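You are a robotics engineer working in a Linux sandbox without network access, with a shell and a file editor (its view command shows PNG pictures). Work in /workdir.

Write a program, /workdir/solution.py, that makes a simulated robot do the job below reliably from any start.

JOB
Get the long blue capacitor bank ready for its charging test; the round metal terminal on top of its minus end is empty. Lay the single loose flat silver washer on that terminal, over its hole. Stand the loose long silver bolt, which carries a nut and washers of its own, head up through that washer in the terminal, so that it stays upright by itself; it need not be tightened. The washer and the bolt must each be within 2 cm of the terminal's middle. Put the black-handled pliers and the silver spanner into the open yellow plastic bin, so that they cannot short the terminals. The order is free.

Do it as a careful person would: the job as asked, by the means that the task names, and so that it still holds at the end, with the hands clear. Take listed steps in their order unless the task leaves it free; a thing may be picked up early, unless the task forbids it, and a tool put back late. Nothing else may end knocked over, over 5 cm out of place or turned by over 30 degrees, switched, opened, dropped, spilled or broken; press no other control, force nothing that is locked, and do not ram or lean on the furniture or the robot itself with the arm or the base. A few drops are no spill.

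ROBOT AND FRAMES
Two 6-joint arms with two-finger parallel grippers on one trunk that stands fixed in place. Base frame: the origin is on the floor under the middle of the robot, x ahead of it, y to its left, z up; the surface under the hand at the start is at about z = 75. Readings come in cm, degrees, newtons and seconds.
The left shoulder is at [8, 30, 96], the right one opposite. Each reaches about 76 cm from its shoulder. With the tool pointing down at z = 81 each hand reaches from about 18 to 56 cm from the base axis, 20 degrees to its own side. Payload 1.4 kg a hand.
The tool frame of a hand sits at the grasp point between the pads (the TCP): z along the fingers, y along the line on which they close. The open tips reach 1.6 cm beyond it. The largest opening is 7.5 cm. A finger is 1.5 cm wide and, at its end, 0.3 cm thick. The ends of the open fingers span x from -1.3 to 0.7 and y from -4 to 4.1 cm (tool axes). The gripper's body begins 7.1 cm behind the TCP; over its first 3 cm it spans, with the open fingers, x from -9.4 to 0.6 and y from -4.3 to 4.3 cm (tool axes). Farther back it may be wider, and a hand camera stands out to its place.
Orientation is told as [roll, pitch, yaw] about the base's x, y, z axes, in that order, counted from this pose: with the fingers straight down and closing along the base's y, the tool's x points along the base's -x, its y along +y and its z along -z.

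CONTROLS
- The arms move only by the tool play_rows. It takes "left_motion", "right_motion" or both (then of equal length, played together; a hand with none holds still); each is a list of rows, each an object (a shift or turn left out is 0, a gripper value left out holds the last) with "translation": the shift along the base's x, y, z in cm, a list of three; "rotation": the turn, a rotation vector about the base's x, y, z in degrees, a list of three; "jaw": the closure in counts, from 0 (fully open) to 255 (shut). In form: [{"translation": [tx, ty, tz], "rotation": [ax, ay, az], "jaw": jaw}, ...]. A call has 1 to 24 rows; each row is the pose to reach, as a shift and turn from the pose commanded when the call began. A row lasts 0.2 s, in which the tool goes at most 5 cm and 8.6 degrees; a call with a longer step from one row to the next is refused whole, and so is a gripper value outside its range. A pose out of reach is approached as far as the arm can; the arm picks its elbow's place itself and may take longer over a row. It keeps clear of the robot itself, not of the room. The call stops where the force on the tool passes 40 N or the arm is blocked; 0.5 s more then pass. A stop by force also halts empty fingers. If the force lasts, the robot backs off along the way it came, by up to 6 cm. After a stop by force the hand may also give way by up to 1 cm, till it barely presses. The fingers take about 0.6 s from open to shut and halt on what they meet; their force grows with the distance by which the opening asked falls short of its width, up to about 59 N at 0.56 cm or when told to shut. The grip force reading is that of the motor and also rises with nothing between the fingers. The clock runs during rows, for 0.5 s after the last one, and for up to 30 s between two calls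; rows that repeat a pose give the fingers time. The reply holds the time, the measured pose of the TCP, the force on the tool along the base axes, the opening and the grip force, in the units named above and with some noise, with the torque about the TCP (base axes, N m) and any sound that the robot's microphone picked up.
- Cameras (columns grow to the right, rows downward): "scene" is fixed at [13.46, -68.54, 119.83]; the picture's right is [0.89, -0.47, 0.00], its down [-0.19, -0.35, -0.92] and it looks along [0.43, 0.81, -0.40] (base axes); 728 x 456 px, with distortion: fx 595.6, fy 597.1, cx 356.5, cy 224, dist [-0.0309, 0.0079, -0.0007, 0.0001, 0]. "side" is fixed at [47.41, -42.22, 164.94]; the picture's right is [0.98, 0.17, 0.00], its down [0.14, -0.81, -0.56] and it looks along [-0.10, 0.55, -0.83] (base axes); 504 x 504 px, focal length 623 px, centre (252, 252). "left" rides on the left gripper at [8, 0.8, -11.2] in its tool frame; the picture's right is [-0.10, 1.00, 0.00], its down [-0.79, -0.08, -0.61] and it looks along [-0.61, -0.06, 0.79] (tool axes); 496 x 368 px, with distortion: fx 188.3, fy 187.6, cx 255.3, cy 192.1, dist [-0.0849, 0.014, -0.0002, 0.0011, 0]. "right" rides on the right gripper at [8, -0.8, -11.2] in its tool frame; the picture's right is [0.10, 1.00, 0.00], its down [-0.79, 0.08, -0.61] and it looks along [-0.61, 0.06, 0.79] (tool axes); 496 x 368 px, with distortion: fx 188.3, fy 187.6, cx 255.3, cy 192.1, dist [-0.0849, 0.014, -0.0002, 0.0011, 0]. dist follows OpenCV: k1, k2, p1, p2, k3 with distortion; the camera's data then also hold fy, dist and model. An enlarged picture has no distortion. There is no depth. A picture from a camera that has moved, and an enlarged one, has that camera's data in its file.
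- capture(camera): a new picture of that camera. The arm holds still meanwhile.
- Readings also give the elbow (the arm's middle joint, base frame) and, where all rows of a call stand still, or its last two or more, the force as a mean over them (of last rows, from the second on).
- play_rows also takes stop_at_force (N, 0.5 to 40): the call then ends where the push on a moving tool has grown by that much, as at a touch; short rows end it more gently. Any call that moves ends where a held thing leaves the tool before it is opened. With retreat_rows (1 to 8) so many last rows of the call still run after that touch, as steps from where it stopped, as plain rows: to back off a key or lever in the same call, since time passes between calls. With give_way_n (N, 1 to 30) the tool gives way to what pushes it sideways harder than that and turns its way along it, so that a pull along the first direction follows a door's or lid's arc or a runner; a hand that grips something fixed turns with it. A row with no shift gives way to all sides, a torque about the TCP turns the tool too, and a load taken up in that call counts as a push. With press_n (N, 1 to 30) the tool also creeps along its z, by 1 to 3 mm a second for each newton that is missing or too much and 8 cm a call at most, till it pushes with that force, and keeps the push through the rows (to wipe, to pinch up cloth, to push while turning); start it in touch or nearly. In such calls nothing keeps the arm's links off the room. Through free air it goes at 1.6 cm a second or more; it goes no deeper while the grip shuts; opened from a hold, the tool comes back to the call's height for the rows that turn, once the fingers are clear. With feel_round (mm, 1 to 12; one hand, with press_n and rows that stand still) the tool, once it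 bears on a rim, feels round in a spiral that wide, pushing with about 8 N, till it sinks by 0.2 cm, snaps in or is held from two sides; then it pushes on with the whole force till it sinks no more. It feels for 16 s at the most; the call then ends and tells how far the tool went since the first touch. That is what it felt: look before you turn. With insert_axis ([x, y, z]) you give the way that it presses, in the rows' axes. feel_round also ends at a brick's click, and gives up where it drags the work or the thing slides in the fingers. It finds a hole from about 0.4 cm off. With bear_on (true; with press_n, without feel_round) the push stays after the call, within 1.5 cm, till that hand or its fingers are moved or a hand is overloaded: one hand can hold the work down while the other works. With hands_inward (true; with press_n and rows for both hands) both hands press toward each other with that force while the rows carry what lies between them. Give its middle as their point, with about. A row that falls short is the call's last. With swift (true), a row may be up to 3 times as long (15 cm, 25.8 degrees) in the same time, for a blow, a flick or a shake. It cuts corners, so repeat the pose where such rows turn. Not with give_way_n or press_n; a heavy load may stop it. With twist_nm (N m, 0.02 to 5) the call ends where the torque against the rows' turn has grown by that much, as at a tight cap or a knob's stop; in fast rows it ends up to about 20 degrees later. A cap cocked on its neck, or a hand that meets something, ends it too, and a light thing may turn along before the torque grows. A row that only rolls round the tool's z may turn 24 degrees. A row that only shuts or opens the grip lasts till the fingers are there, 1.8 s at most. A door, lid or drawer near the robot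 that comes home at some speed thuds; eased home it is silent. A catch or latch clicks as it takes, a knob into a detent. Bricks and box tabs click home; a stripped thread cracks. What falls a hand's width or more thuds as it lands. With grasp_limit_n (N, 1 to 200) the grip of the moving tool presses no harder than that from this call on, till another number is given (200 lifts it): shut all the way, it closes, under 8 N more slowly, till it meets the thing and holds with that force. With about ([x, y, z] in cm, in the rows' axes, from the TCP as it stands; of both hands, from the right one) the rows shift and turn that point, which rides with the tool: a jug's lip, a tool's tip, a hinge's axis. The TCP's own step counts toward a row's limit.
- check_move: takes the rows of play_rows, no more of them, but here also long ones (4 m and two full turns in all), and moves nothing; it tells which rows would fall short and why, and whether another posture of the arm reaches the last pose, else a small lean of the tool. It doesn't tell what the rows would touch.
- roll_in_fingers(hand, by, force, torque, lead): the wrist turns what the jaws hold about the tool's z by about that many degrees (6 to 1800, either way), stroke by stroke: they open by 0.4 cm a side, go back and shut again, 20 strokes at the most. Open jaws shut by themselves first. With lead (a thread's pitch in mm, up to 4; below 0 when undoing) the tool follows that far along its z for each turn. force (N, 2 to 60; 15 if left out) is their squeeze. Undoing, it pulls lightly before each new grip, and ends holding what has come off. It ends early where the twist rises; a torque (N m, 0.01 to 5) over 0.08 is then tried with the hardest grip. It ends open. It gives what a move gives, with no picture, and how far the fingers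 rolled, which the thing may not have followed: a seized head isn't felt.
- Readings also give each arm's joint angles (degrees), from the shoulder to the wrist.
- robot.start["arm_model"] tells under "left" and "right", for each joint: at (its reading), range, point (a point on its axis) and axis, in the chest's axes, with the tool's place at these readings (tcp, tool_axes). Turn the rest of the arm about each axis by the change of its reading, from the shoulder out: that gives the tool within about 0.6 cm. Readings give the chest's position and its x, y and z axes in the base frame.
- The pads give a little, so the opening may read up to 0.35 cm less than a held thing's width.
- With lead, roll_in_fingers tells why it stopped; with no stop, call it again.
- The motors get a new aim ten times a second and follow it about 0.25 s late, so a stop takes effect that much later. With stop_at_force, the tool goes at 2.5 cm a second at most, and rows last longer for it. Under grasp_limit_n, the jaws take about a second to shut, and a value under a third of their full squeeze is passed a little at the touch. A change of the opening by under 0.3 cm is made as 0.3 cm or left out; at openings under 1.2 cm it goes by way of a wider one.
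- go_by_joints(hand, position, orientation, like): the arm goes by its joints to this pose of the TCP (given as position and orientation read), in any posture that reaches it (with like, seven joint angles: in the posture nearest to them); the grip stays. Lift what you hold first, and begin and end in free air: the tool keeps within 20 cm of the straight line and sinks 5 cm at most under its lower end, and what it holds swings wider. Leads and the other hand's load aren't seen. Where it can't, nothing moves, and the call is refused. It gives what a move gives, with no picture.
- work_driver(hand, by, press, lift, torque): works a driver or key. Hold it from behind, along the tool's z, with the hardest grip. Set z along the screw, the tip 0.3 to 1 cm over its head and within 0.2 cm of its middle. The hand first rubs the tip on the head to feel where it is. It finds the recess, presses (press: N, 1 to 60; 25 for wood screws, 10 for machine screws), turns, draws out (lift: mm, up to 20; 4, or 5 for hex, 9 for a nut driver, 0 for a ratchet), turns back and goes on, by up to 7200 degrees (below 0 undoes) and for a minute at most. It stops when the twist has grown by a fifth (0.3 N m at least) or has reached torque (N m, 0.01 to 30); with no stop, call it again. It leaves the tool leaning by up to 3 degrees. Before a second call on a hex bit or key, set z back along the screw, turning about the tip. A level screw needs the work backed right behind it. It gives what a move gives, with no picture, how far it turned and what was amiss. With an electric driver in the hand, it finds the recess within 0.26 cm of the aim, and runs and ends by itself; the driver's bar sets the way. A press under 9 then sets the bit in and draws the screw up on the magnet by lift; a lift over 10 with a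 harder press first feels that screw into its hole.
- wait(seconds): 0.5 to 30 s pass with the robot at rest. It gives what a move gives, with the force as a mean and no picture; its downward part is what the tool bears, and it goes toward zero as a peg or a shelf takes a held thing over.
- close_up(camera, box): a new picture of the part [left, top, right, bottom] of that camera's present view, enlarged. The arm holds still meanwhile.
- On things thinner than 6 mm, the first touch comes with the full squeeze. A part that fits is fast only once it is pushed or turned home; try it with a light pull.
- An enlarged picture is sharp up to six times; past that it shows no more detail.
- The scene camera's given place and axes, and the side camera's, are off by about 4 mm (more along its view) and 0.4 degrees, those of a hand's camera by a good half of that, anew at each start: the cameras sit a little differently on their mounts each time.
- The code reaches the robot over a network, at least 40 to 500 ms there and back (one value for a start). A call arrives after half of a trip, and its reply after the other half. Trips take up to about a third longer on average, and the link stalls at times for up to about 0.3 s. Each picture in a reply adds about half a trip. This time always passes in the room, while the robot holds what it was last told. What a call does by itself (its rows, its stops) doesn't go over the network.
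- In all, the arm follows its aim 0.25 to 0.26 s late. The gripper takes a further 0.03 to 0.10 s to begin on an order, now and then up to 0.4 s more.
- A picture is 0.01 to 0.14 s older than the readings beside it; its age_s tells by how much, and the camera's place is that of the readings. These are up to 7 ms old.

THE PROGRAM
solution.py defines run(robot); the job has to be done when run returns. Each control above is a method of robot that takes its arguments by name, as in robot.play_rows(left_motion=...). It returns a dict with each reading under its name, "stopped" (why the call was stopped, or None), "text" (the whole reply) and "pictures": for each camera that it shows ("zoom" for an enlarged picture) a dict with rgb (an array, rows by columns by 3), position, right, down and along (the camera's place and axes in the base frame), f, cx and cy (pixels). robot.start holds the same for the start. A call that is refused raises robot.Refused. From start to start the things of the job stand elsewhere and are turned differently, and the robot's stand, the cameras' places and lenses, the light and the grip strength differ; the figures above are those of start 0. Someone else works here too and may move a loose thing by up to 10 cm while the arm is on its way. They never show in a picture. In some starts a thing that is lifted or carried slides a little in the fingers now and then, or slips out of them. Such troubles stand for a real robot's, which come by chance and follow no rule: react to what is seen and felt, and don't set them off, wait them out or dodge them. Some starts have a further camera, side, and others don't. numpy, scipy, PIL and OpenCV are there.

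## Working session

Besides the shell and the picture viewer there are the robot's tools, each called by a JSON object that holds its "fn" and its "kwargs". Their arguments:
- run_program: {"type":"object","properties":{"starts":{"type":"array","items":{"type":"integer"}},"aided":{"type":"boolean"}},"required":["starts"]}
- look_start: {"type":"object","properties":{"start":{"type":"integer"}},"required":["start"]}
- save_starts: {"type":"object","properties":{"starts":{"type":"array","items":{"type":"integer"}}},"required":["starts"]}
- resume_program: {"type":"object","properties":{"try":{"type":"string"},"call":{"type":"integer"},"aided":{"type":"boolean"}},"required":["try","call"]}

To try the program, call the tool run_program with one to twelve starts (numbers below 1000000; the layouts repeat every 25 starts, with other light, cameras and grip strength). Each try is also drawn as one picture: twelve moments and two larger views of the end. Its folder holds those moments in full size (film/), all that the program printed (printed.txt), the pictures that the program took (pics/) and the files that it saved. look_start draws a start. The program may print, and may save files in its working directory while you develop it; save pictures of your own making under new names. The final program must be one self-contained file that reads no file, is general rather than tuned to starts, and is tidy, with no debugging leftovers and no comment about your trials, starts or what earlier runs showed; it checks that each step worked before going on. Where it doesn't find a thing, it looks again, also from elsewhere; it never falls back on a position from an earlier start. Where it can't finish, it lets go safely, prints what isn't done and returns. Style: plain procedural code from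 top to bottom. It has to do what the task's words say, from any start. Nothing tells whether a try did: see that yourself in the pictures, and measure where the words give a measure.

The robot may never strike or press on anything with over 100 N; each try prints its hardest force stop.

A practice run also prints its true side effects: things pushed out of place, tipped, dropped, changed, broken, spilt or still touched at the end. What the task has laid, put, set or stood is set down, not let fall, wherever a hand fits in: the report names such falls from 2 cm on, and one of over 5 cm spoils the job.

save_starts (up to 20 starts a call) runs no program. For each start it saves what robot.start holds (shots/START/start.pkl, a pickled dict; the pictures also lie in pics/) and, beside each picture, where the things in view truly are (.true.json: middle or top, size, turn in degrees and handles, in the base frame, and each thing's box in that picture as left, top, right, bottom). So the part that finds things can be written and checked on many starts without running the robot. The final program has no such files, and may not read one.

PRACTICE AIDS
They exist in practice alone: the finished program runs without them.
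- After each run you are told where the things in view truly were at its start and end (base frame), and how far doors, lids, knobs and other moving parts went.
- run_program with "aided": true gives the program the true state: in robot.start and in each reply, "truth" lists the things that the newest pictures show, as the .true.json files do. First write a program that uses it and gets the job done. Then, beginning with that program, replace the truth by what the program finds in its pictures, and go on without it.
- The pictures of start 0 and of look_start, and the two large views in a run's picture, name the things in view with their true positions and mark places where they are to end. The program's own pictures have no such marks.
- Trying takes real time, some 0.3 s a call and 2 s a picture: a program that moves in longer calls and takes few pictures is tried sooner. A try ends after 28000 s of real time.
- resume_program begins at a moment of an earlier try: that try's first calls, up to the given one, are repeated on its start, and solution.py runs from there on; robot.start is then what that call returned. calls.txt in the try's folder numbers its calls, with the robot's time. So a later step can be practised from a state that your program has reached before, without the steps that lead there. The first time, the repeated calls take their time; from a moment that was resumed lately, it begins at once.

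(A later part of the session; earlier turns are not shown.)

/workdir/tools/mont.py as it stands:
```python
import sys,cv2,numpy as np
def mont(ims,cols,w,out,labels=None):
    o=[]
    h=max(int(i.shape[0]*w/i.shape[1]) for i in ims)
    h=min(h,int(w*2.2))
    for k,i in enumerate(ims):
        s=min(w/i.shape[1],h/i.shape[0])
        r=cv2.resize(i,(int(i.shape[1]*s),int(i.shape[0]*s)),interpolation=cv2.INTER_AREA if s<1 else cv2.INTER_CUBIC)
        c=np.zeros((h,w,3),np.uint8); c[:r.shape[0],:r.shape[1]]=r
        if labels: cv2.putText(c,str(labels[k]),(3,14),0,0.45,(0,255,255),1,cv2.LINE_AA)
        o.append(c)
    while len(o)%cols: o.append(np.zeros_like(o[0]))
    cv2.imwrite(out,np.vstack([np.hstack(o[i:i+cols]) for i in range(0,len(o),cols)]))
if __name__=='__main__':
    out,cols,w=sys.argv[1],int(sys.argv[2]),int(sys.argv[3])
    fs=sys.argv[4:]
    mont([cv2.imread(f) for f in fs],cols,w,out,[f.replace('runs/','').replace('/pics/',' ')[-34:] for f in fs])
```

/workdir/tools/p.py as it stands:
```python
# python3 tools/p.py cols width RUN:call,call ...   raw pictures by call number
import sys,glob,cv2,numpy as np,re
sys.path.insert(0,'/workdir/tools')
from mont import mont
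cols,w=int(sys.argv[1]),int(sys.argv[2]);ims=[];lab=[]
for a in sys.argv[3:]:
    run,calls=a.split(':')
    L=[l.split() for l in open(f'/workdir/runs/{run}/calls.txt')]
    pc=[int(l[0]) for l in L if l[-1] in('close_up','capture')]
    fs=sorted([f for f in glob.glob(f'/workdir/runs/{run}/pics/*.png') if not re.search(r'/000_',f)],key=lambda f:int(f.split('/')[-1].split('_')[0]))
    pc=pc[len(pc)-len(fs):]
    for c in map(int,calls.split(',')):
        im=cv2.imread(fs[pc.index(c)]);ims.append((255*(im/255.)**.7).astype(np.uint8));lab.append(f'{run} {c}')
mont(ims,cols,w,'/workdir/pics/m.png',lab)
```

{"fn": "run_program", "kwargs": {"starts": [2,4,9,10,12,13], "aided": true}}

```text
start 2: the program ran to its end; ended at 623 s after 365 calls; force stops 0; side effects: none; picture: runs/034_start2/film.png
truly, at the start (base frame, cm): washer middle [53.0, 0.0, 75.1], turned -90.0 degrees; supercapacitor bank middle [43.5, 24.9, 82.1], turned -82.0 degrees; minus terminal bolt middle [34.0, 15.0, 78.4], turned -90.0 degrees; pliers middle [38.8, 0.1, 75.6], turned 81.0 degrees; parts bin middle [53.0, -22.0, 81.2], turned -90.0 degrees; spanner middle [33.0, -19.7, 75.4], turned 85.0 degrees; plus terminal washer middle [41.3, 40.6, 89.4], slid to -0.0 (shut 0.0, open 2.7); plus terminal nut middle [41.3, 40.6, 90.0], turned to 90.0 degrees (shut 0.0, open 7862.0); plus terminal bolt middle [41.3, 40.6, 91.1], turned -82.0 degrees; minus terminal nut middle [34.0, 15.0, 76.5], turned to 90.0 degrees (shut 0.0, open 12470.0); minus terminal washer middle [34.0, 15.0, 75.8], slid to -0.02 (shut 0.0, open 4.3); marker pen middle [47.0, -44.0, 75.9], turned 7.0 degrees; glass fuse middle [57.0, -33.5, 75.3], turned -65.0 degrees; adapter plus wire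 middle [51.4, 34.0, 75.4]; pen middle [45.0, -51.0, 75.5], turned -6.0 degrees; ceramic fuse middle [61.0, -34.7, 75.3], turned -105.0 degrees
truly, at the end (base frame, cm): washer middle [45.9, 8.4, 89.4], turned -104.0 degrees; supercapacitor bank middle [43.5, 24.9, 82.1], turned -82.0 degrees; minus terminal bolt middle [45.9, 8.3, 92.5], turned 85.0 degrees; pliers middle [53.0, -22.3, 76.6], turned 3.0 degrees; parts bin middle [53.0, -22.0, 81.2], turned -90.0 degrees; spanner middle [52.7, -23.4, 75.8], turned 0.0 degrees; plus terminal bolt middle [41.3, 40.6, 91.1], turned -82.0 degrees; plus terminal nut middle [41.3, 40.6, 90.0], turned to 90.0 degrees (shut 0.0, open 7862.0); plus terminal washer middle [41.3, 40.6, 89.4], slid to -0.0 (shut 0.0, open 2.7); minus terminal nut middle [45.9, 8.3, 90.6], turned to 90.0 degrees (shut 0.0, open 12470.0); minus spring washer middle [45.9, 8.3, 90.1], slid to 0.03 (shut 0.0, open 4.4); minus terminal washer middle [45.9, 8.3, 89.9], slid to -0.02 (shut 0.0, open 4.3); marker pen middle [47.0, -44.0, 75.9], turned 7.0 degrees; adapter plus wire middle [51.4, 34.0, 75.4]; fan rotor middle [34.6, 62.8, 85.8], turned to -0.0 degrees (shut 0.0, open 360.0); adapter plus wire middle [50.5, 42.3, 75.5]
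truly, parts that move: plus terminal washer slides from 0 (shut) to 27 (open) mm: -0 at the start, -0 to -0 on the way, -0 at the end; plus terminal nut turns from 0 (shut) to 7862 (open) degrees: 90 at the start, 90 to 90 on the way, 90 at the end; minus terminal nut turns from 0 (shut) to 12470 (open) degrees: 90 at the start, 90 to 90 on the way, 90 at the end; minus terminal washer slides from 0 (shut) to 43 (open) mm: -0.2 at the start, -0.2 to -0.2 on the way, -0.2 at the end; black alligator clip lever turns from 0 (shut) to 38 (open) degrees: -0 at the start, -0 to -0 on the way, -0 at the end; fan rotor turns from 0 (shut) to 360 (open) degrees: -0 at the start, -0 to -0 on the way, -0 at the end; pliers handle turns from 0 (shut) to 34 (open) degrees: 5 at the start, -0 to 5 on the way, -0 at the end; plus spring washer slides from 0 (shut) to 28 (open) mm: 0.3 at the start, 0.3 to 0.3 on the way, 0.3 at the end
The job is done.

start 4: the program ran to its end; ended at 804 s after 487 calls; force stops 0; side effects: none; picture: runs/034_start4/film.png
truly, at the start (base frame, cm): washer middle [53.0, 0.0, 75.1], turned -90.0 degrees; supercapacitor bank middle [43.5, 24.9, 82.1], turned -82.0 degrees; minus terminal bolt middle [34.0, 15.0, 78.4], turned -90.0 degrees; pliers middle [38.8, 0.1, 75.6], turned 81.0 degrees; parts bin middle [53.0, -22.0, 81.2], turned -90.0 degrees; spanner middle [34.3, -20.0, 75.4], turned 75.0 degrees; plus terminal washer middle [41.3, 40.6, 89.4], slid to -0.0 (shut 0.0, open 2.7); plus terminal nut middle [41.3, 40.6, 90.0], turned to 90.0 degrees (shut 0.0, open 7862.0); plus terminal bolt middle [41.3, 40.6, 91.1], turned -82.0 degrees; minus terminal nut middle [34.0, 15.0, 76.5], turned to 90.0 degrees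 (shut 0.0, open 12470.0); marker pen middle [47.0, -44.0, 75.9], turned 7.0 degrees; minus terminal washer middle [34.0, 15.0, 75.8], slid to -0.02 (shut 0.0, open 4.3); glass fuse middle [57.0, -33.5, 75.3], turned -65.0 degrees; pen middle [45.0, -51.0, 75.5], turned -6.0 degrees; adapter plus wire middle [51.4, 34.0, 75.4]; ceramic fuse middle [61.0, -34.7, 75.3], turned -105.0 degrees
truly, at the end (base frame, cm): washer middle [45.9, 8.1, 89.4], turned -104.0 degrees; supercapacitor bank middle [43.4, 24.9, 82.1], turned -82.0 degrees; minus terminal bolt middle [45.8, 8.3, 92.5], turned 111.0 degrees; pliers middle [52.5, -22.7, 76.6], turned -2.0 degrees; parts bin middle [53.0, -22.0, 81.2], turned -90.0 degrees; spanner middle [52.6, -23.9, 75.8], turned -1.0 degrees; plus terminal bolt middle [41.3, 40.6, 91.1], turned -82.0 degrees; plus terminal nut middle [41.3, 40.6, 90.0], turned to 90.0 degrees (shut 0.0, open 7862.0); plus terminal washer middle [41.3, 40.6, 89.4], slid to -0.0 (shut 0.0, open 2.7); minus terminal nut middle [45.8, 8.3, 90.6], turned to 90.0 degrees (shut 0.0, open 12470.0); minus spring washer middle [45.8, 8.3, 90.1], slid to 0.03 (shut 0.0, open 4.4); minus terminal washer middle [45.8, 8.3, 89.9], slid to -0.02 (shut 0.0, open 4.3); marker pen middle [47.0, -44.0, 75.9], turned 7.0 degrees; adapter plus wire middle [51.4, 34.0, 75.4]; fan rotor middle [34.6, 62.8, 85.8], turned to -0.0 degrees (shut 0.0, open 360.0); adapter plus wire middle [50.5, 42.3, 75.5]
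truly, parts that move: plus terminal washer slides from 0 (shut) to 27 (open) mm: -0 at the start, -0 to -0 on the way, -0 at the end; plus terminal nut turns from 0 (shut) to 7862 (open) degrees: 90 at the start, 90 to 90 on the way, 90 at the end; minus terminal nut turns from 0 (shut) to 12470 (open) degrees: 90 at the start, 90 to 90 on the way, 90 at the end; minus terminal washer slides from 0 (shut) to 43 (open) mm: -0.2 at the start, -0.2 to -0.2 on the way, -0.2 at the end; black alligator clip lever turns from 0 (shut) to 38 (open) degrees: -0 at the start, -0 to -0 on the way, -0 at the end; fan rotor turns from 0 (shut) to 360 (open) degrees: -0 at the start, -0 to -0 on the way, -0 at the end; pliers handle turns from 0 (shut) to 34 (open) degrees: 5 at the start, -0 to 5 on the way, 0.1 at the end; plus spring washer slides from 0 (shut) to 28 (open) mm: 0.3 at the start, 0.3 to 0.3 on the way, 0.3 at the end
Setback with the pliers: the pliers has shifted in the fingers.
Setback with the pliers: the pliers has shifted in the fingers.
Setback with the pliers: the pliers has shifted in the fingers.
The job is done.

start 9: the program crashed; ended at 1199 s after 850 calls; force stops 0; side effects: washer tipped; minus bolt on the floor; minus bolt was dropped, not set down; picture: runs/034_start9/film.png
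truly, at the start (base frame, cm): washer middle [48.0, 10.0, 75.1], turned -90.0 degrees; supercapacitor bank middle [38.5, 34.9, 82.1], turned -82.0 degrees; minus terminal bolt middle [29.0, 25.0, 78.4], turned -90.0 degrees; pliers middle [31.4, 6.2, 75.6], turned 76.0 degrees; parts bin middle [48.0, -12.0, 81.2], turned -90.0 degrees; spanner middle [30.9, -16.2, 75.4], turned 101.0 degrees; marker pen middle [42.0, -34.0, 75.9], turned 7.0 degrees; minus terminal nut middle [29.0, 25.0, 76.5], turned to 90.0 degrees (shut 0.0, open 12470.0); minus terminal washer middle [29.0, 25.0, 75.8], slid to -0.02 (shut 0.0, open 4.3); pen middle [40.0, -41.0, 75.5], turned -6.0 degrees; glass fuse middle [52.0, -23.5, 75.3], turned -65.0 degrees; plus terminal washer middle [36.3, 50.6, 89.4], slid to -0.0 (shut 0.0, open 2.7); plus spring washer middle [36.3, 50.6, 89.6], slid to 0.03 (shut 0.0, open 2.8); plus terminal nut middle [36.3, 50.6, 90.0], turned to 90.0 degrees (shut 0.0, open 7862.0); plus terminal bolt middle [36.3, 50.6, 91.1], turned -82.0 degrees; ceramic fuse middle [56.0, -24.7, 75.3], turned -105.0 degrees
truly, at the end (base frame, cm): washer middle [41.8, 18.4, 89.4], turned 48.0 degrees; supercapacitor bank middle [38.5, 34.9, 82.1], turned -82.0 degrees; minus terminal bolt middle [24.7, 28.6, 3.4], turned -167.0 degrees; pliers middle [48.0, -12.7, 76.6], turned 1.0 degrees; parts bin middle [48.0, -12.0, 81.2], turned -90.0 degrees; spanner middle [47.9, -13.8, 75.8], turned 2.0 degrees; marker pen middle [42.0, -34.0, 75.9], turned 7.0 degrees; pen middle [40.0, -41.0, 75.5], turned -6.0 degrees; plus terminal bolt middle [36.3, 50.6, 91.1], turned -82.0 degrees; plus terminal nut middle [36.3, 50.6, 90.0], turned to 90.0 degrees (shut 0.0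, open 7862.0); plus terminal washer middle [36.3, 50.6, 89.4], slid to -0.0 (shut 0.0, open 2.7); black alligator clip lever middle [40.2, 4.0, 75.6], turned to -0.0 degrees (shut 0.0, open 38.0); black alligator clip middle [40.9, 4.3, 75.6], turned 138.0 degrees; notebook middle [42.0, -53.0, 75.6], turned -96.0 degrees; glass fuse middle [52.0, -23.5, 75.3], turned -65.0 degrees; adapter minus wire middle [48.0, 36.6, 75.2]
truly, parts that move: minus terminal nut turns from 0 (shut) to 12470 (open) degrees: 90 at the start, 90 to 90 on the way, 90 at the end; minus terminal washer slides from 0 (shut) to 43 (open) mm: -0.2 at the start, -0.2 to -0.2 on the way, -0.2 at the end; plus terminal washer slides from 0 (shut) to 27 (open) mm: -0 at the start, -0 to -0 on the way, -0 at the end; plus spring washer slides from 0 (shut) to 28 (open) mm: 0.3 at the start, 0.3 to 0.3 on the way, 0.3 at the end; plus terminal nut turns from 0 (shut) to 7862 (open) degrees: 90 at the start, 90 to 90 on the way, 90 at the end; pliers handle turns from 0 (shut) to 34 (open) degrees: 5 at the start, -0 to 5 on the way, -0 at the end; black alligator clip lever turns from 0 (shut) to 38 (open) degrees: -0 at the start, -0 to -0 on the way, -0 at the end; multimeter range dial turns from 0 (shut) to 180 (open) degrees: 54 at the start, 54 to 54 on the way, 54 at the end
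Setback with the washer: the left arm stopped: stopped in row 4 (left hand): the held thing left the tool; the commanded pose is now the measured one.
Setback with the bolt: the washer is not to be seen on the terminal.
Setback with the bolt: the left camera does not find the bolt.
Setback with the bolt: the right camera does not find the bolt.
Traceback (most recent call last):
  File "solution.py", line 1452, in run
    try:go(robot)
        ~~^^^^^^^
  File "solution.py", line 1447, in go
    elif not persist(stand_bolt, room.bolt, hands, room):
             ~~~~~~~^^^^^^^^^^^^^^^^^^^^^^^^^^^^^^^^^^^^
  File "solution.py", line 1434, in persist
    out=_persist(step,thing,hands,room);ck(thing.name,hands,room);return out
  File "solution.py", line 1317, in persist
    map_room(hands, room)
    ~~~~~~~~^^^^^^^^^^^^^
  File "solution.py", line 1437, in map_room
    _map(hands,room);print('bank',room.bank.values,'bin',room.bin.values)
    ~~~~^^^^^^^^^^^^
  File "solution.py", line 1083, in map_room
    views = [view for hand in hands for view in survey(hand, 2 * (room.bank.values is not None))]
                                                ~~~~~~^^^^^^^^^^^^^^^^^^^^^^^^^^^^^^^^^^^^^^^^^^
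  File "solution.py", line 1400, in survey
    TAG[0]='survey';out=_survey(hand,rise);TAG[0]='';return out
                        ~~~~~~~^^^^^^^^^^^
  File "solution.py", line 517, in survey
    park(hand)
    ~~~~^^^^^^
  File "solution.py", line 522, in park
    travel(hand, (np.array([28.0, hand.side * 32, CRUISE]), attitude(0, 10)), step=4.0)
    ~~~~~~^^^^^^^^^^^^^^^^^^^^^^^^^^^^^^^^^^^^^^^^^^^^^^^^^^^^^^^^^^^^^^^^^^^^^^^^^^^^^
  File "solution.py", line 291, in travel
    move(hand, *up[1:], *across, *down, step=step)
    ~~~~^^^^^^^^^^^^^^^^^^^^^^^^^^^^^^^^^^^^^^^^^^
  File "solution.py", line 277, in move
    play(hand, rows + poses[-1:])
    ~~~~^^^^^^^^^^^^^^^^^^^^^^^^^
  File "solution.py", line 254, in play
    hand.reading = hand.robot.play_rows(**{hand.name + "_motion": rows}, **options)
                   ~~~~~~~~~~~~~~~~~~~~^^^^^^^^^^^^^^^^^^^^^^^^^^^^^^^^^^^^^^^^^^^^
  File "solution.py", line 1357, in g
    if CALLS[0]>CAP[0]:raise RuntimeError('call cap')
                       ^^^^^^^^^^^^^^^^^^^^^^^^^^^^^^
RuntimeError: call cap

start 10: the program ran to its end; ended at 924 s after 583 calls; force stops 0; side effects: none; picture: runs/034_start10/film.png
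truly, at the start (base frame, cm): washer middle [53.0, 5.0, 75.1], turned -90.0 degrees; supercapacitor bank middle [43.5, 29.9, 82.1], turned -82.0 degrees; minus terminal bolt middle [34.0, 20.0, 78.4], turned -90.0 degrees; pliers middle [38.8, 5.1, 75.6], turned 81.0 degrees; parts bin middle [53.0, -17.0, 81.2], turned -90.0 degrees; spanner middle [34.3, -19.6, 75.4], turned -74.0 degrees; minus terminal nut middle [34.0, 20.0, 76.5], turned to 90.0 degrees (shut 0.0, open 12470.0); minus terminal washer middle [34.0, 20.0, 75.8], slid to -0.02 (shut 0.0, open 4.3); marker pen middle [47.0, -39.0, 75.9], turned 7.0 degrees; plus terminal washer middle [41.3, 45.6, 89.4], slid to -0.0 (shut 0.0, open 2.7); plus spring washer middle [41.3, 45.6, 89.6], slid to 0.03 (shut 0.0, open 2.8); plus terminal nut middle [41.3, 45.6, 90.0], turned to 90.0 degrees (shut 0.0, open 7862.0); plus terminal bolt middle [41.3, 45.6, 91.1], turned -82.0 degrees; pen middle [45.0, -46.0, 75.5], turned -6.0 degrees; glass fuse middle [57.0, -28.5, 75.3], turned -65.0 degrees; unmarked bare wire end middle [48.9, 20.4, 75.1], turned -90.0 degrees
truly, at the end (base frame, cm): washer middle [46.0, 13.3, 89.4], turned -109.0 degrees; supercapacitor bank middle [43.5, 29.9, 82.1], turned -82.0 degrees; minus terminal bolt middle [45.9, 13.3, 92.5], turned 104.0 degrees; pliers middle [52.1, -17.2, 76.3], turned 1.0 degrees; parts bin middle [53.0, -17.0, 81.2], turned -90.0 degrees; spanner middle [51.7, -19.7, 75.8], turned 176.0 degrees; plus terminal bolt middle [41.3, 45.6, 91.1], turned -82.0 degrees; plus terminal nut middle [41.3, 45.6, 90.0], turned to 90.0 degrees (shut 0.0, open 7862.0); plus terminal washer middle [41.3, 45.6, 89.4], slid to -0.0 (shut 0.0, open 2.7); minus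 terminal nut middle [45.9, 13.3, 90.6], turned to 90.0 degrees (shut 0.0, open 12470.0); minus spring washer middle [45.9, 13.3, 90.1], slid to 0.03 (shut 0.0, open 4.4); minus terminal washer middle [45.9, 13.3, 89.9], slid to -0.02 (shut 0.0, open 4.3); marker pen middle [47.0, -39.0, 75.9], turned 7.0 degrees; pen middle [45.0, -46.0, 75.5], turned -6.0 degrees; unmarked bare wire end middle [49.0, 20.4, 75.1], turned -91.0 degrees; adapter plus wire middle [51.4, 39.0, 75.4]
truly, parts that move: minus terminal nut turns from 0 (shut) to 12470 (open) degrees: 90 at the start, 90 to 90 on the way, 90 at the end; minus terminal washer slides from 0 (shut) to 43 (open) mm: -0.2 at the start, -0.2 to -0.2 on the way, -0.2 at the end; plus terminal washer slides from 0 (shut) to 27 (open) mm: -0 at the start, -0 to -0 on the way, -0 at the end; plus spring washer slides from 0 (shut) to 28 (open) mm: 0.3 at the start, 0.3 to 0.3 on the way, 0.3 at the end; plus terminal nut turns from 0 (shut) to 7862 (open) degrees: 90 at the start, 90 to 90 on the way, 90 at the end; pliers handle turns from 0 (shut) to 34 (open) degrees: 5 at the start, -0 to 5 on the way, 0.2 at the end; black alligator clip lever turns from 0 (shut) to 38 (open) degrees: -0 at the start, -0 to -0 on the way, -0 at the end; minus spring washer slides from 0 (shut) to 44 (open) mm: 0.3 at the start, 0.3 to 0.3 on the way, 0.3 at the end
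Setback with the spanner: the spanner is no longer where it was.
Setback with the washer: the left arm stopped: stopped in row 5 (left hand): the held thing left the tool; the commanded pose is now the measured one.
Setback with the washer: the left arm stopped: stopped in row 10 (left hand): the held thing left the tool; the commanded pose is now the measured one.
The job is done.

start 12: the program ran to its end; ended at 548 s after 347 calls; force stops 0; side effects: none; picture: runs/034_start12/film.png
truly, at the start (base frame, cm): washer middle [48.0, 10.0, 75.1], turned -90.0 degrees; supercapacitor bank middle [38.5, 34.9, 82.1], turned -82.0 degrees; minus terminal bolt middle [29.0, 25.0, 78.4], turned -90.0 degrees; pliers middle [33.8, 10.1, 75.6], turned 81.0 degrees; parts bin middle [48.0, -12.0, 81.2], turned -90.0 degrees; spanner middle [29.9, -18.2, 75.4], turned -87.0 degrees; minus terminal nut middle [29.0, 25.0, 76.5], turned to 90.0 degrees (shut 0.0, open 12470.0); marker pen middle [42.0, -34.0, 75.9], turned 7.0 degrees; minus terminal washer middle [29.0, 25.0, 75.8], slid to -0.02 (shut 0.0, open 4.3); pen middle [40.0, -41.0, 75.5], turned -6.0 degrees; glass fuse middle [52.0, -23.5, 75.3], turned -65.0 degrees; ceramic fuse middle [56.0, -24.7, 75.3], turned -105.0 degrees; plus terminal washer middle [36.3, 50.6, 89.4], slid to -0.0 (shut 0.0, open 2.7); plus spring washer middle [36.3, 50.6, 89.6], slid to 0.03 (shut 0.0, open 2.8); plus terminal nut middle [36.3, 50.6, 90.0], turned to 90.0 degrees (shut 0.0, open 7862.0); plus terminal bolt middle [36.3, 50.6, 91.1], turned -82.0 degrees
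truly, at the end (base frame, cm): washer middle [40.9, 18.4, 89.4], turned -95.0 degrees; supercapacitor bank middle [38.5, 34.9, 82.1], turned -82.0 degrees; minus terminal bolt middle [40.8, 18.3, 92.5], turned 109.0 degrees; pliers middle [47.7, -12.2, 76.3], turned 1.0 degrees; parts bin middle [48.0, -12.0, 81.2], turned -90.0 degrees; spanner middle [47.3, -13.9, 75.8], turned 179.0 degrees; minus terminal nut middle [40.8, 18.3, 90.6], turned to 90.0 degrees (shut 0.0, open 12470.0); minus spring washer middle [40.8, 18.3, 90.1], slid to 0.03 (shut 0.0, open 4.4); minus terminal washer middle [40.8, 18.3, 89.9], slid to -0.02 (shut 0.0, open 4.3); plus terminal bolt middle [36.3, 50.6, 91.1], turned -82.0 degrees; plus terminal nut middle [36.3, 50.6, 90.0], turned to 90.0 degrees (shut 0.0, open 7862.0); plus terminal washer middle [36.3, 50.6, 89.4], slid to -0.0 (shut 0.0, open 2.7); marker pen middle [42.0, -34.0, 75.9], turned 7.0 degrees; pen middle [40.0, -41.0, 75.5], turned -6.0 degrees; adapter minus wire middle [48.0, 36.6, 75.2]; adapter plus wire middle [46.4, 44.0, 75.4]
truly, parts that move: minus terminal nut turns from 0 (shut) to 12470 (open) degrees: 90 at the start, 90 to 90 on the way, 90 at the end; minus terminal washer slides from 0 (shut) to 43 (open) mm: -0.2 at the start, -0.2 to -0.2 on the way, -0.2 at the end; plus terminal washer slides from 0 (shut) to 27 (open) mm: -0 at the start, -0 to -0 on the way, -0 at the end; plus spring washer slides from 0 (shut) to 28 (open) mm: 0.3 at the start, 0.3 to 0.3 on the way, 0.3 at the end; plus terminal nut turns from 0 (shut) to 7862 (open) degrees: 90 at the start, 90 to 90 on the way, 90 at the end; pliers handle turns from 0 (shut) to 34 (open) degrees: 5 at the start, -0 to 5 on the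 way, 0 at the end; black alligator clip lever turns from 0 (shut) to 38 (open) degrees: -0 at the start, -0 to -0 on the way, -0 at the end; multimeter range dial turns from 0 (shut) to 180 (open) degrees: 54 at the start, 54 to 54 on the way, 54 at the end
The job is done.

start 13: the program ran to its end; ended at 609 s after 385 calls; force stops 0; side effects: none; picture: runs/034_start13/film.png
truly, at the start (base frame, cm): washer middle [48.0, 5.0, 75.1], turned -90.0 degrees; supercapacitor bank middle [38.5, 29.9, 82.1], turned -82.0 degrees; minus terminal bolt middle [29.0, 20.0, 78.4], turned -90.0 degrees; pliers middle [33.8, 5.1, 75.6], turned 81.0 degrees; parts bin middle [46.5, -17.3, 81.2], turned -92.0 degrees; spanner middle [29.6, -17.5, 75.4], turned -88.0 degrees; marker pen middle [42.0, -39.0, 75.9], turned 7.0 degrees; minus terminal nut middle [29.0, 20.0, 76.5], turned to 90.0 degrees (shut 0.0, open 12470.0); plus terminal washer middle [36.3, 45.6, 89.4], slid to -0.0 (shut 0.0, open 2.7); plus spring washer middle [36.3, 45.6, 89.6], slid to 0.03 (shut 0.0, open 2.8); plus terminal nut middle [36.3, 45.6, 90.0], turned to 90.0 degrees (shut 0.0, open 7862.0); minus terminal washer middle [29.0, 20.0, 75.8], slid to -0.02 (shut 0.0, open 4.3); plus terminal bolt middle [36.3, 45.6, 91.1], turned -82.0 degrees; glass fuse middle [52.0, -28.5, 75.3], turned -65.0 degrees; pen middle [40.0, -46.0, 75.5], turned -6.0 degrees; ceramic fuse middle [56.0, -29.7, 75.3], turned -105.0 degrees
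truly, at the end (base frame, cm): washer middle [40.8, 13.3, 89.4], turned -100.0 degrees; supercapacitor bank middle [38.5, 29.9, 82.1], turned -82.0 degrees; minus terminal bolt middle [40.8, 13.3, 92.5], turned 89.0 degrees; pliers middle [45.9, -17.4, 76.3], turned 1.0 degrees; parts bin middle [46.5, -17.2, 81.2], turned -91.0 degrees; spanner middle [45.7, -19.9, 75.8], turned 175.0 degrees; plus terminal bolt middle [36.3, 45.6, 91.1], turned -82.0 degrees; plus terminal nut middle [36.3, 45.6, 90.0], turned to 90.0 degrees (shut 0.0, open 7862.0); plus terminal washer middle [36.3, 45.6, 89.4], slid to -0.0 (shut 0.0, open 2.7); minus terminal nut middle [40.8, 13.3, 90.6], turned to 90.0 degrees (shut 0.0, open 12470.0); minus spring washer middle [40.8, 13.3, 90.1], slid to 0.03 (shut 0.0, open 4.4); minus terminal washer middle [40.8, 13.3, 89.9], slid to -0.02 (shut 0.0, open 4.3); marker pen middle [42.0, -39.0, 75.9], turned 7.0 degrees; pen middle [40.0, -46.0, 75.5], turned -6.0 degrees; adapter plus wire middle [46.4, 39.0, 75.4]; adapter minus wire middle [48.0, 31.6, 75.2]
truly, parts that move: minus terminal nut turns from 0 (shut) to 12470 (open) degrees: 90 at the start, 90 to 90 on the way, 90 at the end; plus terminal washer slides from 0 (shut) to 27 (open) mm: -0 at the start, -0 to -0 on the way, -0 at the end; plus spring washer slides from 0 (shut) to 28 (open) mm: 0.3 at the start, 0.3 to 0.3 on the way, 0.3 at the end; plus terminal nut turns from 0 (shut) to 7862 (open) degrees: 90 at the start, 90 to 90 on the way, 90 at the end; minus terminal washer slides from 0 (shut) to 43 (open) mm: -0.2 at the start, -0.2 to -0.2 on the way, -0.2 at the end; pliers handle turns from 0 (shut) to 34 (open) degrees: 5 at the start, -0 to 5 on the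 way, 0 at the end; black alligator clip lever turns from 0 (shut) to 38 (open) degrees: -0 at the start, -0 to -0 on the way, -0 at the end; multimeter range dial turns from 0 (shut) to 180 (open) degrees: 54 at the start, 54 to 54 on the way, 54 at the end
Setback with the bolt: the left arm stopped: stopped in row 7 (left hand): the held thing left the tool; the commanded pose is now the measured one.
The job is done.
```

```bash
cd /workdir; sed -n '/checkpoint pliers/,$p' runs/034_start9/log.txt | grep -v "plan\|settle" | head -48 | cut -c1-185
```

```text
checkpoint pliers call 180
  183 washer ok   0.51 [48.    9.82 74.72  0.    0.    0.    0.  ] d [ 0.17 -0.18 -0.53  0.  ] w 7.49 tip [41.39 13.06 99.57] [48.0, 10.0, 75.1] -90.0 0
  187 washer ok   0.42 [48.06  9.97 75.26  0.    0.    0.    0.  ] d [0.05 0.15 0.54 0.  ] w 3.33 tip [47.9   9.63 80.69] [48.0, 10.0, 75.1] -90.0 0
  192 washer ok   0.62 [48.08  9.98 75.3   0.    0.    0.    0.  ] d [0.02 0.01 0.04 0.  ] w 3.33 tip [47.91 10.01 77.41] [48.0, 10.0, 75.1] -90.0 0
  201 washer ok   0.56 [48.05 10.01 75.35  0.    0.    0.    0.  ] d [-0.03  0.03  0.06  0.  ] w 3.33 tip [47.89  9.98 75.38] [48.0, 10.0, 75.1] -90.0 0
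  212 washer ok   0.60 [48.33  9.92 75.21 -0.01 -0.01 -0.    0.  ] d [ 0.28 -0.1  -0.14  0.  ] w 2.27 tip [47.79  9.97 74.99] [48.2, 9.9, 75.1] -81.0 0
GRIP [-0.57  0.   -0.12]
  216 washer ok   0.50 [48.11  9.97 77.85 -0.   -0.   -0.09  0.  ] d [0.01 0.01 0.01 0.  ] w 2.27 tip [47.56 10.01 77.64] [48.0, 10.0, 77.7] -81.0 0
   call 217 play_rows stopped: stopped in row 4 (left hand): the held thing left the tool; the commanded pose is now the measured one
Setback with the washer: the left arm stopped: stopped in row 4 (left hand): the held thing left the tool; the commanded pose is now the measured one.
  230 washer ok   0.52 [47.64 10.55 75.21  0.    0.   -0.09  0.  ] d [-0.54  0.53 -0.04  0.  ] w 7.46 tip [41.8  12.96 99.41] [47.8, 10.6, 75.1] 72.0 180
  234 washer ok   0.41 [47.82 10.71 75.41  0.    0.   -0.09  0.  ] d [0.18 0.16 0.2  0.  ] w 3.33 tip [47.81 10.41 81.09] [47.8, 10.6, 75.1] 72.0 180
  239 washer ok   0.57 [47.89 10.67 75.33  0.    0.   -0.09  0.  ] d [ 0.07 -0.04 -0.08  0.  ] w 3.33 tip [47.71 10.64 77.54] [47.8, 10.6, 75.1] 72.0 180
  245 washer ok   0.55 [47.86 10.7  75.37  0.    0.   -0.09  0.  ] d [-0.02  0.03  0.04  0.  ] w 3.33 tip [47.71 10.7  75.59] [47.8, 10.6, 75.1] 72.0 180
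  260 washer ok   0.54 [47.93 10.62 75.23 -0.01 -0.02 -0.09  0.  ] d [ 0.06 -0.08 -0.14  0.  ] w 2.27 tip [47.6  10.67 74.97] [47.9, 10.6, 75.1] 68.0 180
GRIP [-0.37 -0.02 -0.2 ]
  264 washer ok   0.49 [47.76 10.69 77.89  0.01  0.02 -0.16  0.  ] d [0.03 0.03 0.01 0.  ] w 2.27 tip [47.42 10.72 77.63] [47.7, 10.7, 77.7] 68.0 180
  268 washer ok   0.58 [ 41.98  17.66  91.66  -0.03  -0.02 -13.81   0.  ] d [ 0.06 -0.06 -0.11  0.  ] w 2.27 tip [41.59 17.83 91.5 ] [41.8, 17.7, 91.7] 55.0 178
  270 terminal ok   0.63 [40.85 18.36 89.35  0.    0.    0.    0.  ] d [ 0.14  0.07 -0.13  0.  ] w 2.27 tip [41.58 17.83 91.5 ] [38.5, 34.9, 82.1] -82.0 0
  276 seat 0.52 [40.7  18.37 89.66  0.09  0.01] [40.8, 18.3, 89.4]
  280 seat 0.45 [40.66 18.27 89.73  0.03  0.13] [40.8, 18.3, 89.4]
checkpoint washer call 282
  285 bolt ok   0.61 [28.85 24.89 74.69  0.01  0.    0.    0.  ] d [ 0.02 -0.11 -0.31  0.  ] w 7.49 tip [25.87 25.57 99.22] [29.0, 25.0, 78.4] -90.0 0
  289 bolt ok   0.59 [28.84 24.73 74.93  0.01  0.    0.    0.  ] d [-0.01 -0.16  0.24  0.  ] w 3.2 tip [29.01 25.27 85.12] [29.0, 25.0, 78.4] -90.0 0
  294 bolt ok   0.64 [28.89 24.74 74.86  0.01 -0.    0.    0.  ] d [ 0.05  0.01 -0.07  0.  ] w 3.2 tip [28.75 25.21 81.76] [29.0, 25.0, 78.4] -90.0 0
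  299 bolt ok   0.62 [28.93 24.69 74.89  0.01 -0.01  0.    0.  ] d [ 0.04 -0.05  0.03  0.  ] w 3.2 tip [28.9  25.13 79.97] [29.0, 25.0, 78.4] -90.0 0
  306 bolt ok   0.63 [28.95 24.7  74.86  0.   -0.01 -0.    0.  ] d [ 0.02  0.01 -0.04  0.  ] w 1.6 tip [28.92 25.05 80.03] [29.0, 25.0, 78.4] -90.0 1
  310 bolt ok   0.62 [28.78 24.8  77.79  0.01 -0.01  0.09  0.  ] d [0.   0.02 0.04 0.  ] w 1.6 tip [28.76 25.12 82.92] [28.8, 25.0, 81.3] -90.0 1
  314 bolt ok   0.62 [42.03 18.18 92.07  0.    0.   71.07  0.  ] d [-0.13  0.06  0.05  0.  ] w 1.6 tip [41.81 18.23 97.15] [41.9, 18.3, 95.5] -19.0 1
  316 seat 0.53 [40.65 18.28 89.79  0.1   0.02] [40.8, 18.3, 89.4]
  324 bolt ok   0.56 [41.81 18.38 89.39 -0.15 -0.02 71.8   0.  ] d [0.92 0.16 0.01 0.  ] w 1.6 tip [40.64 18.25 94.45] [41.2, 18.3, 92.9] -19.0 9
HOLDS False [-1.05  0.2  -0.15] [-1.05  0.2  -0.15]
  330 bolt ok   0.53 [ 41.79  19.13  92.33  -0.01   0.02 122.72   0.  ] d [ 0.04  0.06 -0.08  0.  ] w 1.6 tip [41.45 18.8  97.59] [41.6, 19.0, 95.9] 32.0 1
  332 seat 0.27 [41.89 18.54 89.38  0.15 -0.16] [41.8, 18.4, 89.4]
Setback with the bolt: the washer is not to be seen on the terminal.
   call 342 play_rows stopped: None
matches [702, 671]
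bank [ 38.37  34.93  75.     0.     0.   278.     0.  ] bin [ 47.73 -11.89  74.87   0.     0.   180.07   0.  ]
  438 bolt MISS 0.09 [27.26 24.4  74.85  0.   -0.    0.    0.  ] d [-1.67 -0.29 -0.04  0.  ] w 7.49 tip [26.19 25.17 99.46] [24.7, 28.6, 3.4] -167.0 0
  441 bolt MISS 0.17 [40.69 18.16 89.04 -0.03 -0.07  0.    0.  ] d [-0.06 -0.14 -0.5   0.  ] w 7.49 tip [ 38.43  19.11 100.56] [24.7, 28.6, 3.4] -167.0 0
  444 bolt MISS 0.09 [37.24 25.4  74.97 -0.03  0.04  0.    0.  ] d [-0.26  0.23 -0.03  0.  ] w 7.49 tip [29.13 25.84 99.67] [24.7, 28.6, 3.4] -167.0 0
  447 bolt MISS 0.20 [70.43 62.73 74.46 -0.02 -0.03  0.    0.  ] d [-0.91  0.56 -0.54  0.  ] w 7.49 tip [54.89 54.28 99.8 ] [24.7, 28.6, 3.4] -167.0 0
  456 bolt MISS 0.08 [34.88 43.29 75.06 -0.03  0.03  0.    0.  ] d [0.21 0.13 0.06 0.  ] w 7.49 tip [29.28 41.03 99.25] [24.7, 28.6, 3.4] -167.0 0
  460 bolt MISS 0.08 [36.37 31.39 75.17  0.02  0.    0.    0.  ] d [-0.13  0.55  0.17  0.  ] w 7.49 tip [30.39 30.69 99.4 ] [24.7, 28.6, 3.4] -167.0 0
  469 bolt MISS 0.09 [35.   43.55 74.84 -0.12 -0.02  0.    0.  ] d [ 0.17  0.05 -0.16  0.  ] w 7.49 tip [27.91 40.75 99.45] [24.7, 28.6, 3.4] -167.0 0
  473 bolt MISS 0.12 [50.41 15.64 74.72  0.01 -0.02  0.    0.  ] d [-0.76  1.98 -0.28  0.  ] w 7.49 tip [44.87 15.92 99.6 ] [24.7, 28.6, 3.4] -167.0 0
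  483 bolt MISS 0.08 [38.19 19.34 74.81 -0.02  0.05  0.    0.  ] d [-0.14 -0.16 -0.19  0.  ] w 7.49 tip [29.34 21.13 99.47] [24.7, 28.6, 3.4] -167.0 0
  486 bolt MISS 0.09 [37.21 25.49 75.12 -0.02  0.05  0.    0.  ] d [-0.12  0.32  0.12  0.  ] w 7.49 tip [30.46 25.74 99.3 ] [24.7, 28.6, 3.4] -167.0 0
```

```bash
cd /workdir; sed -n '/checkpoint pliers/,/checkpoint washer/p' runs/034_start10/log.txt | grep -v "plan\|settle" | grep -v "w 3\.[23]" | cut -c1-185; sed -n '/checkpoint spanner/,/checkpoint pliers/p' runs/034_start4/log.txt | grep -v "settle" | head -14| cut -c1-185; grep -h GRIP runs/034*/log.txt | xargs
```

```text
checkpoint pliers call 286
  289 washer ok   0.57 [52.99  4.91 74.89  0.    0.    0.    0.  ] d [ 0.32 -0.09 -0.36  0.  ] w 7.5 tip [45.69  9.07 99.54] [53.0, 5.0, 75.1] -90.0 0
  322 washer ok   0.58 [53.13  5.07 74.83  0.02 -0.01  0.    0.  ] d [ 0.06 -0.16 -0.14  0.  ] w 2.28 tip [52.87  5.06 74.54] [53.2, 4.9, 75.1] -81.0 0
GRIP [-0.31  0.05 -0.22]
  327 washer ok   0.48 [53.01  5.28 77.29  0.    0.    0.11  0.  ] d [ 0.06 -0.   -0.04  0.  ] w 2.28 tip [52.69  5.28 77.04] [52.9, 5.1, 77.4] -81.0 1
   call 328 play_rows stopped: stopped in row 5 (left hand): the held thing left the tool; the commanded pose is now the measured one
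Setback with the washer: the left arm stopped: stopped in row 5 (left hand): the held thing left the tool; the commanded pose is now the measured one.
  346 washer MISS 0.06 [54.    4.44 75.07  0.    0.    0.    0.  ] d [ 0.94 -0.8   0.1   0.  ] w 7.5 tip [45.76  9.34 99.12] [51.6, 2.7, 75.1] -83.0 0
  349 washer MISS 0.39 [47.01 13.15 87.44  0.    0.    0.    0.  ] d [ 1.14 -0.27 -2.11  0.  ] w 7.5 tip [43.51 14.24 98.53] [51.6, 2.7, 75.1] -83.0 0
  352 washer ok   0.57 [51.61  2.66 74.97  0.    0.    0.    0.  ] d [-1.05 -2.34 -0.28  0.  ] w 7.5 tip [45.41  9.04 99.09] [51.6, 2.7, 75.1] -83.0 0
  386 washer ok   0.64 [51.79  2.74 74.8   0.02 -0.   -0.    0.  ] d [ 0.1  -0.17 -0.13  0.  ] w 2.28 tip [51.4   2.84 74.56] [51.8, 2.5, 75.1] -96.0 0
GRIP [-0.45  0.04 -0.14]
  390 washer ok   0.56 [51.44  2.98 76.9   0.02 -0.01  0.02  0.  ] d [-0.02  0.01  0.02  0.  ] w 2.28 tip [51.07  3.07 76.65] [51.4, 2.8, 77.0] -96.0 1
   call 391 play_rows stopped: stopped in row 10 (left hand): the held thing left the tool; the commanded pose is now the measured one
Setback with the washer: the left arm stopped: stopped in row 10 (left hand): the held thing left the tool; the commanded pose is now the measured one.
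  405 washer ok   0.58 [51.69  3.84 74.93  0.    0.    0.02  0.  ] d [-0.26  0.82 -0.32  0.  ] w 7.47 tip [45.01  6.98 99.34] [51.6, 3.9, 75.1] -101.0 0
  434 washer ok   0.56 [51.52  4.08 74.87  0.02 -0.    0.02  0.  ] d [-0.21 -0.03 -0.15  0.  ] w 2.31 tip [51.44  4.03 74.57] [51.6, 3.8, 75.1] -101.0 0
GRIP [-0.13  0.06 -0.28]
  439 washer ok   0.47 [51.43  4.27 77.45  0.01  0.01  0.08  0.  ] d [ 0.09 -0.03 -0.04  0.  ] w 2.31 tip [51.28  4.25 77.2 ] [51.3, 4.1, 77.5] -100.0 1
  443 washer ok   0.60 [ 47.14  12.79  91.53   0.    -0.03 -12.18   0.  ] d [-0.04  0.02 -0.    0.  ] w 2.31 tip [47.01 12.8  91.27] [46.9, 12.5, 91.6] -113.0 2
  445 terminal ok   0.67 [46.09 13.62 89.15  0.    0.    0.    0.  ] d [ 0.21  0.2  -0.16  0.  ] w 2.31 tip [47.01 12.81 91.27] [43.5, 29.9, 82.1] -82.0 0
  451 seat 0.53 [46.16 13.5  89.25 -0.08  0.01] [45.9, 13.3, 89.4]
  455 seat 0.53 [46.11 13.39 89.33 -0.09  0.02] [45.9, 13.3, 89.4]
checkpoint washer call 457
checkpoint spanner call 129
  132 pliers ok   0.51 [38.08  3.26 76.1   0.    0.   77.15 -0.11] d [ 0.08 -0.41  0.5  -2.85] w 7.49 tip [34.27 -2.68 99.48] [38.8, 0.1, 75.6] 81.0 0
  plan [ -1.6  62.6  34.7   0.4  -3.    1.1  -0.6   0.  179.6   1.    0.6] 0.5
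  136 pliers ok   0.36 [38.    3.17 75.53  0.    0.   78.91  0.24] d [-0.07 -0.08 -0.57  1.75] w 3.99 tip [38.01  1.94 81.5 ] [38.8, 0.1, 75.6] 81.0 0
  139 pliers ok   0.27 [38.15  3.06 76.01  0.    0.   78.7   0.44] d [ 0.15 -0.11  0.48 -0.21] w 3.99 tip [37.68  1.59 77.14] [38.8, 0.1, 75.6] 81.0 0
  142 pliers ok   0.30 [38.22  3.27 75.89  0.    0.   78.65 -0.05] d [ 0.06  0.2  -0.12 -0.05] w 3.99 tip [37.78  1.56 75.94] [38.8, 0.1, 75.6] 81.0 0
  151 pliers MISS 0.28 [37.84  3.24 75.63  0.04  0.02 79.08  5.58] d [-0.37 -0.02 -0.25  2.52] w 2.93 tip [37.47  1.2  74.84] [38.3, 0.2, 75.6] 79.0 1
  153 pliers MISS 0.27 [37.93  3.32 75.55  0.07  0.02 78.9   5.46] d [-0.29  0.06 -0.34  2.34] w 2.93 tip [37.47  1.2  74.84] [38.3, 0.2, 75.6] 79.0 1
Setback with the pliers: the pliers has shifted in the fingers.
  166 pliers ok   0.52 [37.71  3.23 76.21  0.   -0.   77.49  4.79] d [-0.51 -0.03  0.33  0.93] w 7.49 tip [34.34 -2.89 99.52] [38.3, 0.2, 75.6] 79.0 0
  plan [ -1.6  40.9  35.2  -0.   -2.4   1.1  -0.5   0.  179.6   0.8   0.6] 0.4
  170 pliers ok   0.43 [37.99  3.63 75.6   0.   -0.   78.89  3.97] d [ 0.29  0.4  -0.62  1.4 ] w 3.99 tip [37.6   1.91 81.57] [38.3, 0.2, 75.6] 79.0 0
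  173 pliers ok   0.34 [37.94  3.44 75.79  0.   -0.   79.06  4.42] d [-0.05 -0.19  0.19  0.17] w 3.99 tip [37.58  1.98 77.2 ] [38.3, 0.2, 75.6] 79.0 0
  176 pliers ok   0.29 [37.87  3.46 75.82  0.   -0.   79.18  4.54] d [-0.07  0.02  0.03  0.12] w 3.99 tip [37.5   1.76 75.54] [38.3, 0.2, 75.6] 79.0 0
GRIP [-0.31 0.05 -0.22] GRIP [-0.45 0.04 -0.14] GRIP [-0.13 0.06 -0.28] GRIP [-0.32 0.02 -0.28] GRIP [-0.47 0.01 -0.18] GRIP [-0.2 0.01 -0.21] GRIP [-0.18 0.03 -0.17] GRIP [-0.57 0. -0.12] GRIP [-0.37 -0.02 -0.2 ]
```

```bash
cd /workdir; grep -A9 "^  314 bolt" runs/034_start9/log.txt | cut -c1-180; sed -n 314,345p runs/034_start9/calls.txt | xargs; python3 tools/p.py 3 600 034_start9:314,316,324,330,332 034_start4:151
```

```text
  314 bolt ok   0.62 [42.03 18.18 92.07  0.    0.   71.07  0.  ] d [-0.13  0.06  0.05  0.  ] w 1.6 tip [41.81 18.23 97.15] [41.9, 18.3, 95.5] -19.0 1
  316 seat 0.53 [40.65 18.28 89.79  0.1   0.02] [40.8, 18.3, 89.4]
  plan [ 0.   0.   0.  71.8  0.   0. ] 1.0
     settle 4 [-0.05 -0.01  0.08]
  324 bolt ok   0.56 [41.81 18.38 89.39 -0.15 -0.02 71.8   0.  ] d [0.92 0.16 0.01 0.  ] w 1.6 tip [40.64 18.25 94.45] [41.2, 18.3, 92.9] -19.0 9
HOLDS False [-1.05  0.2  -0.15] [-1.05  0.2  -0.15]
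  plan [  0.    0.    0.  122.9   0.    0. ] 1.3
  330 bolt ok   0.53 [ 41.79  19.13  92.33  -0.01   0.02 122.72   0.  ] d [ 0.04  0.06 -0.08  0.  ] w 1.6 tip [41.45 18.8  97.59] [41.6, 19.0, 95.9] 32.0 1
  332 seat 0.27 [41.89 18.54 89.38  0.15 -0.16] [41.8, 18.4, 89.4]
Setback with the bolt: the washer is not to be seen on the terminal.
314 483.1 s close_up 315 484.5 s wait 316 484.7 s close_up 317 486.7 s play_rows 318 488.0 s play_rows 319 489.3 s play_rows 320 490.6 s play_rows 321 492.5 s play_rows 322 493.6 s wait 323 494.8 s wait 324 495.0 s close_up 325 498.8 s play_rows 326 500.1 s play_rows 327 505.7 s play_rows 328 506.8 s wait 329 508.0 s wait 330 508.2 s close_up 331 509.5 s wait 332 509.6 s close_up 333 515.3 s play_rows 334 517.0 s play_rows 335 518.9 s play_rows 336 520.2 s play_rows 337 521.5 s play_rows 338 522.8 s play_rows 339 524.1 s play_rows 340 525.3 s play_rows 341 526.6 s play_rows 342 528.2 s play_rows 343 530.5 s play_rows 344 532.6 s play_rows 345 536.5 s play_rows
```

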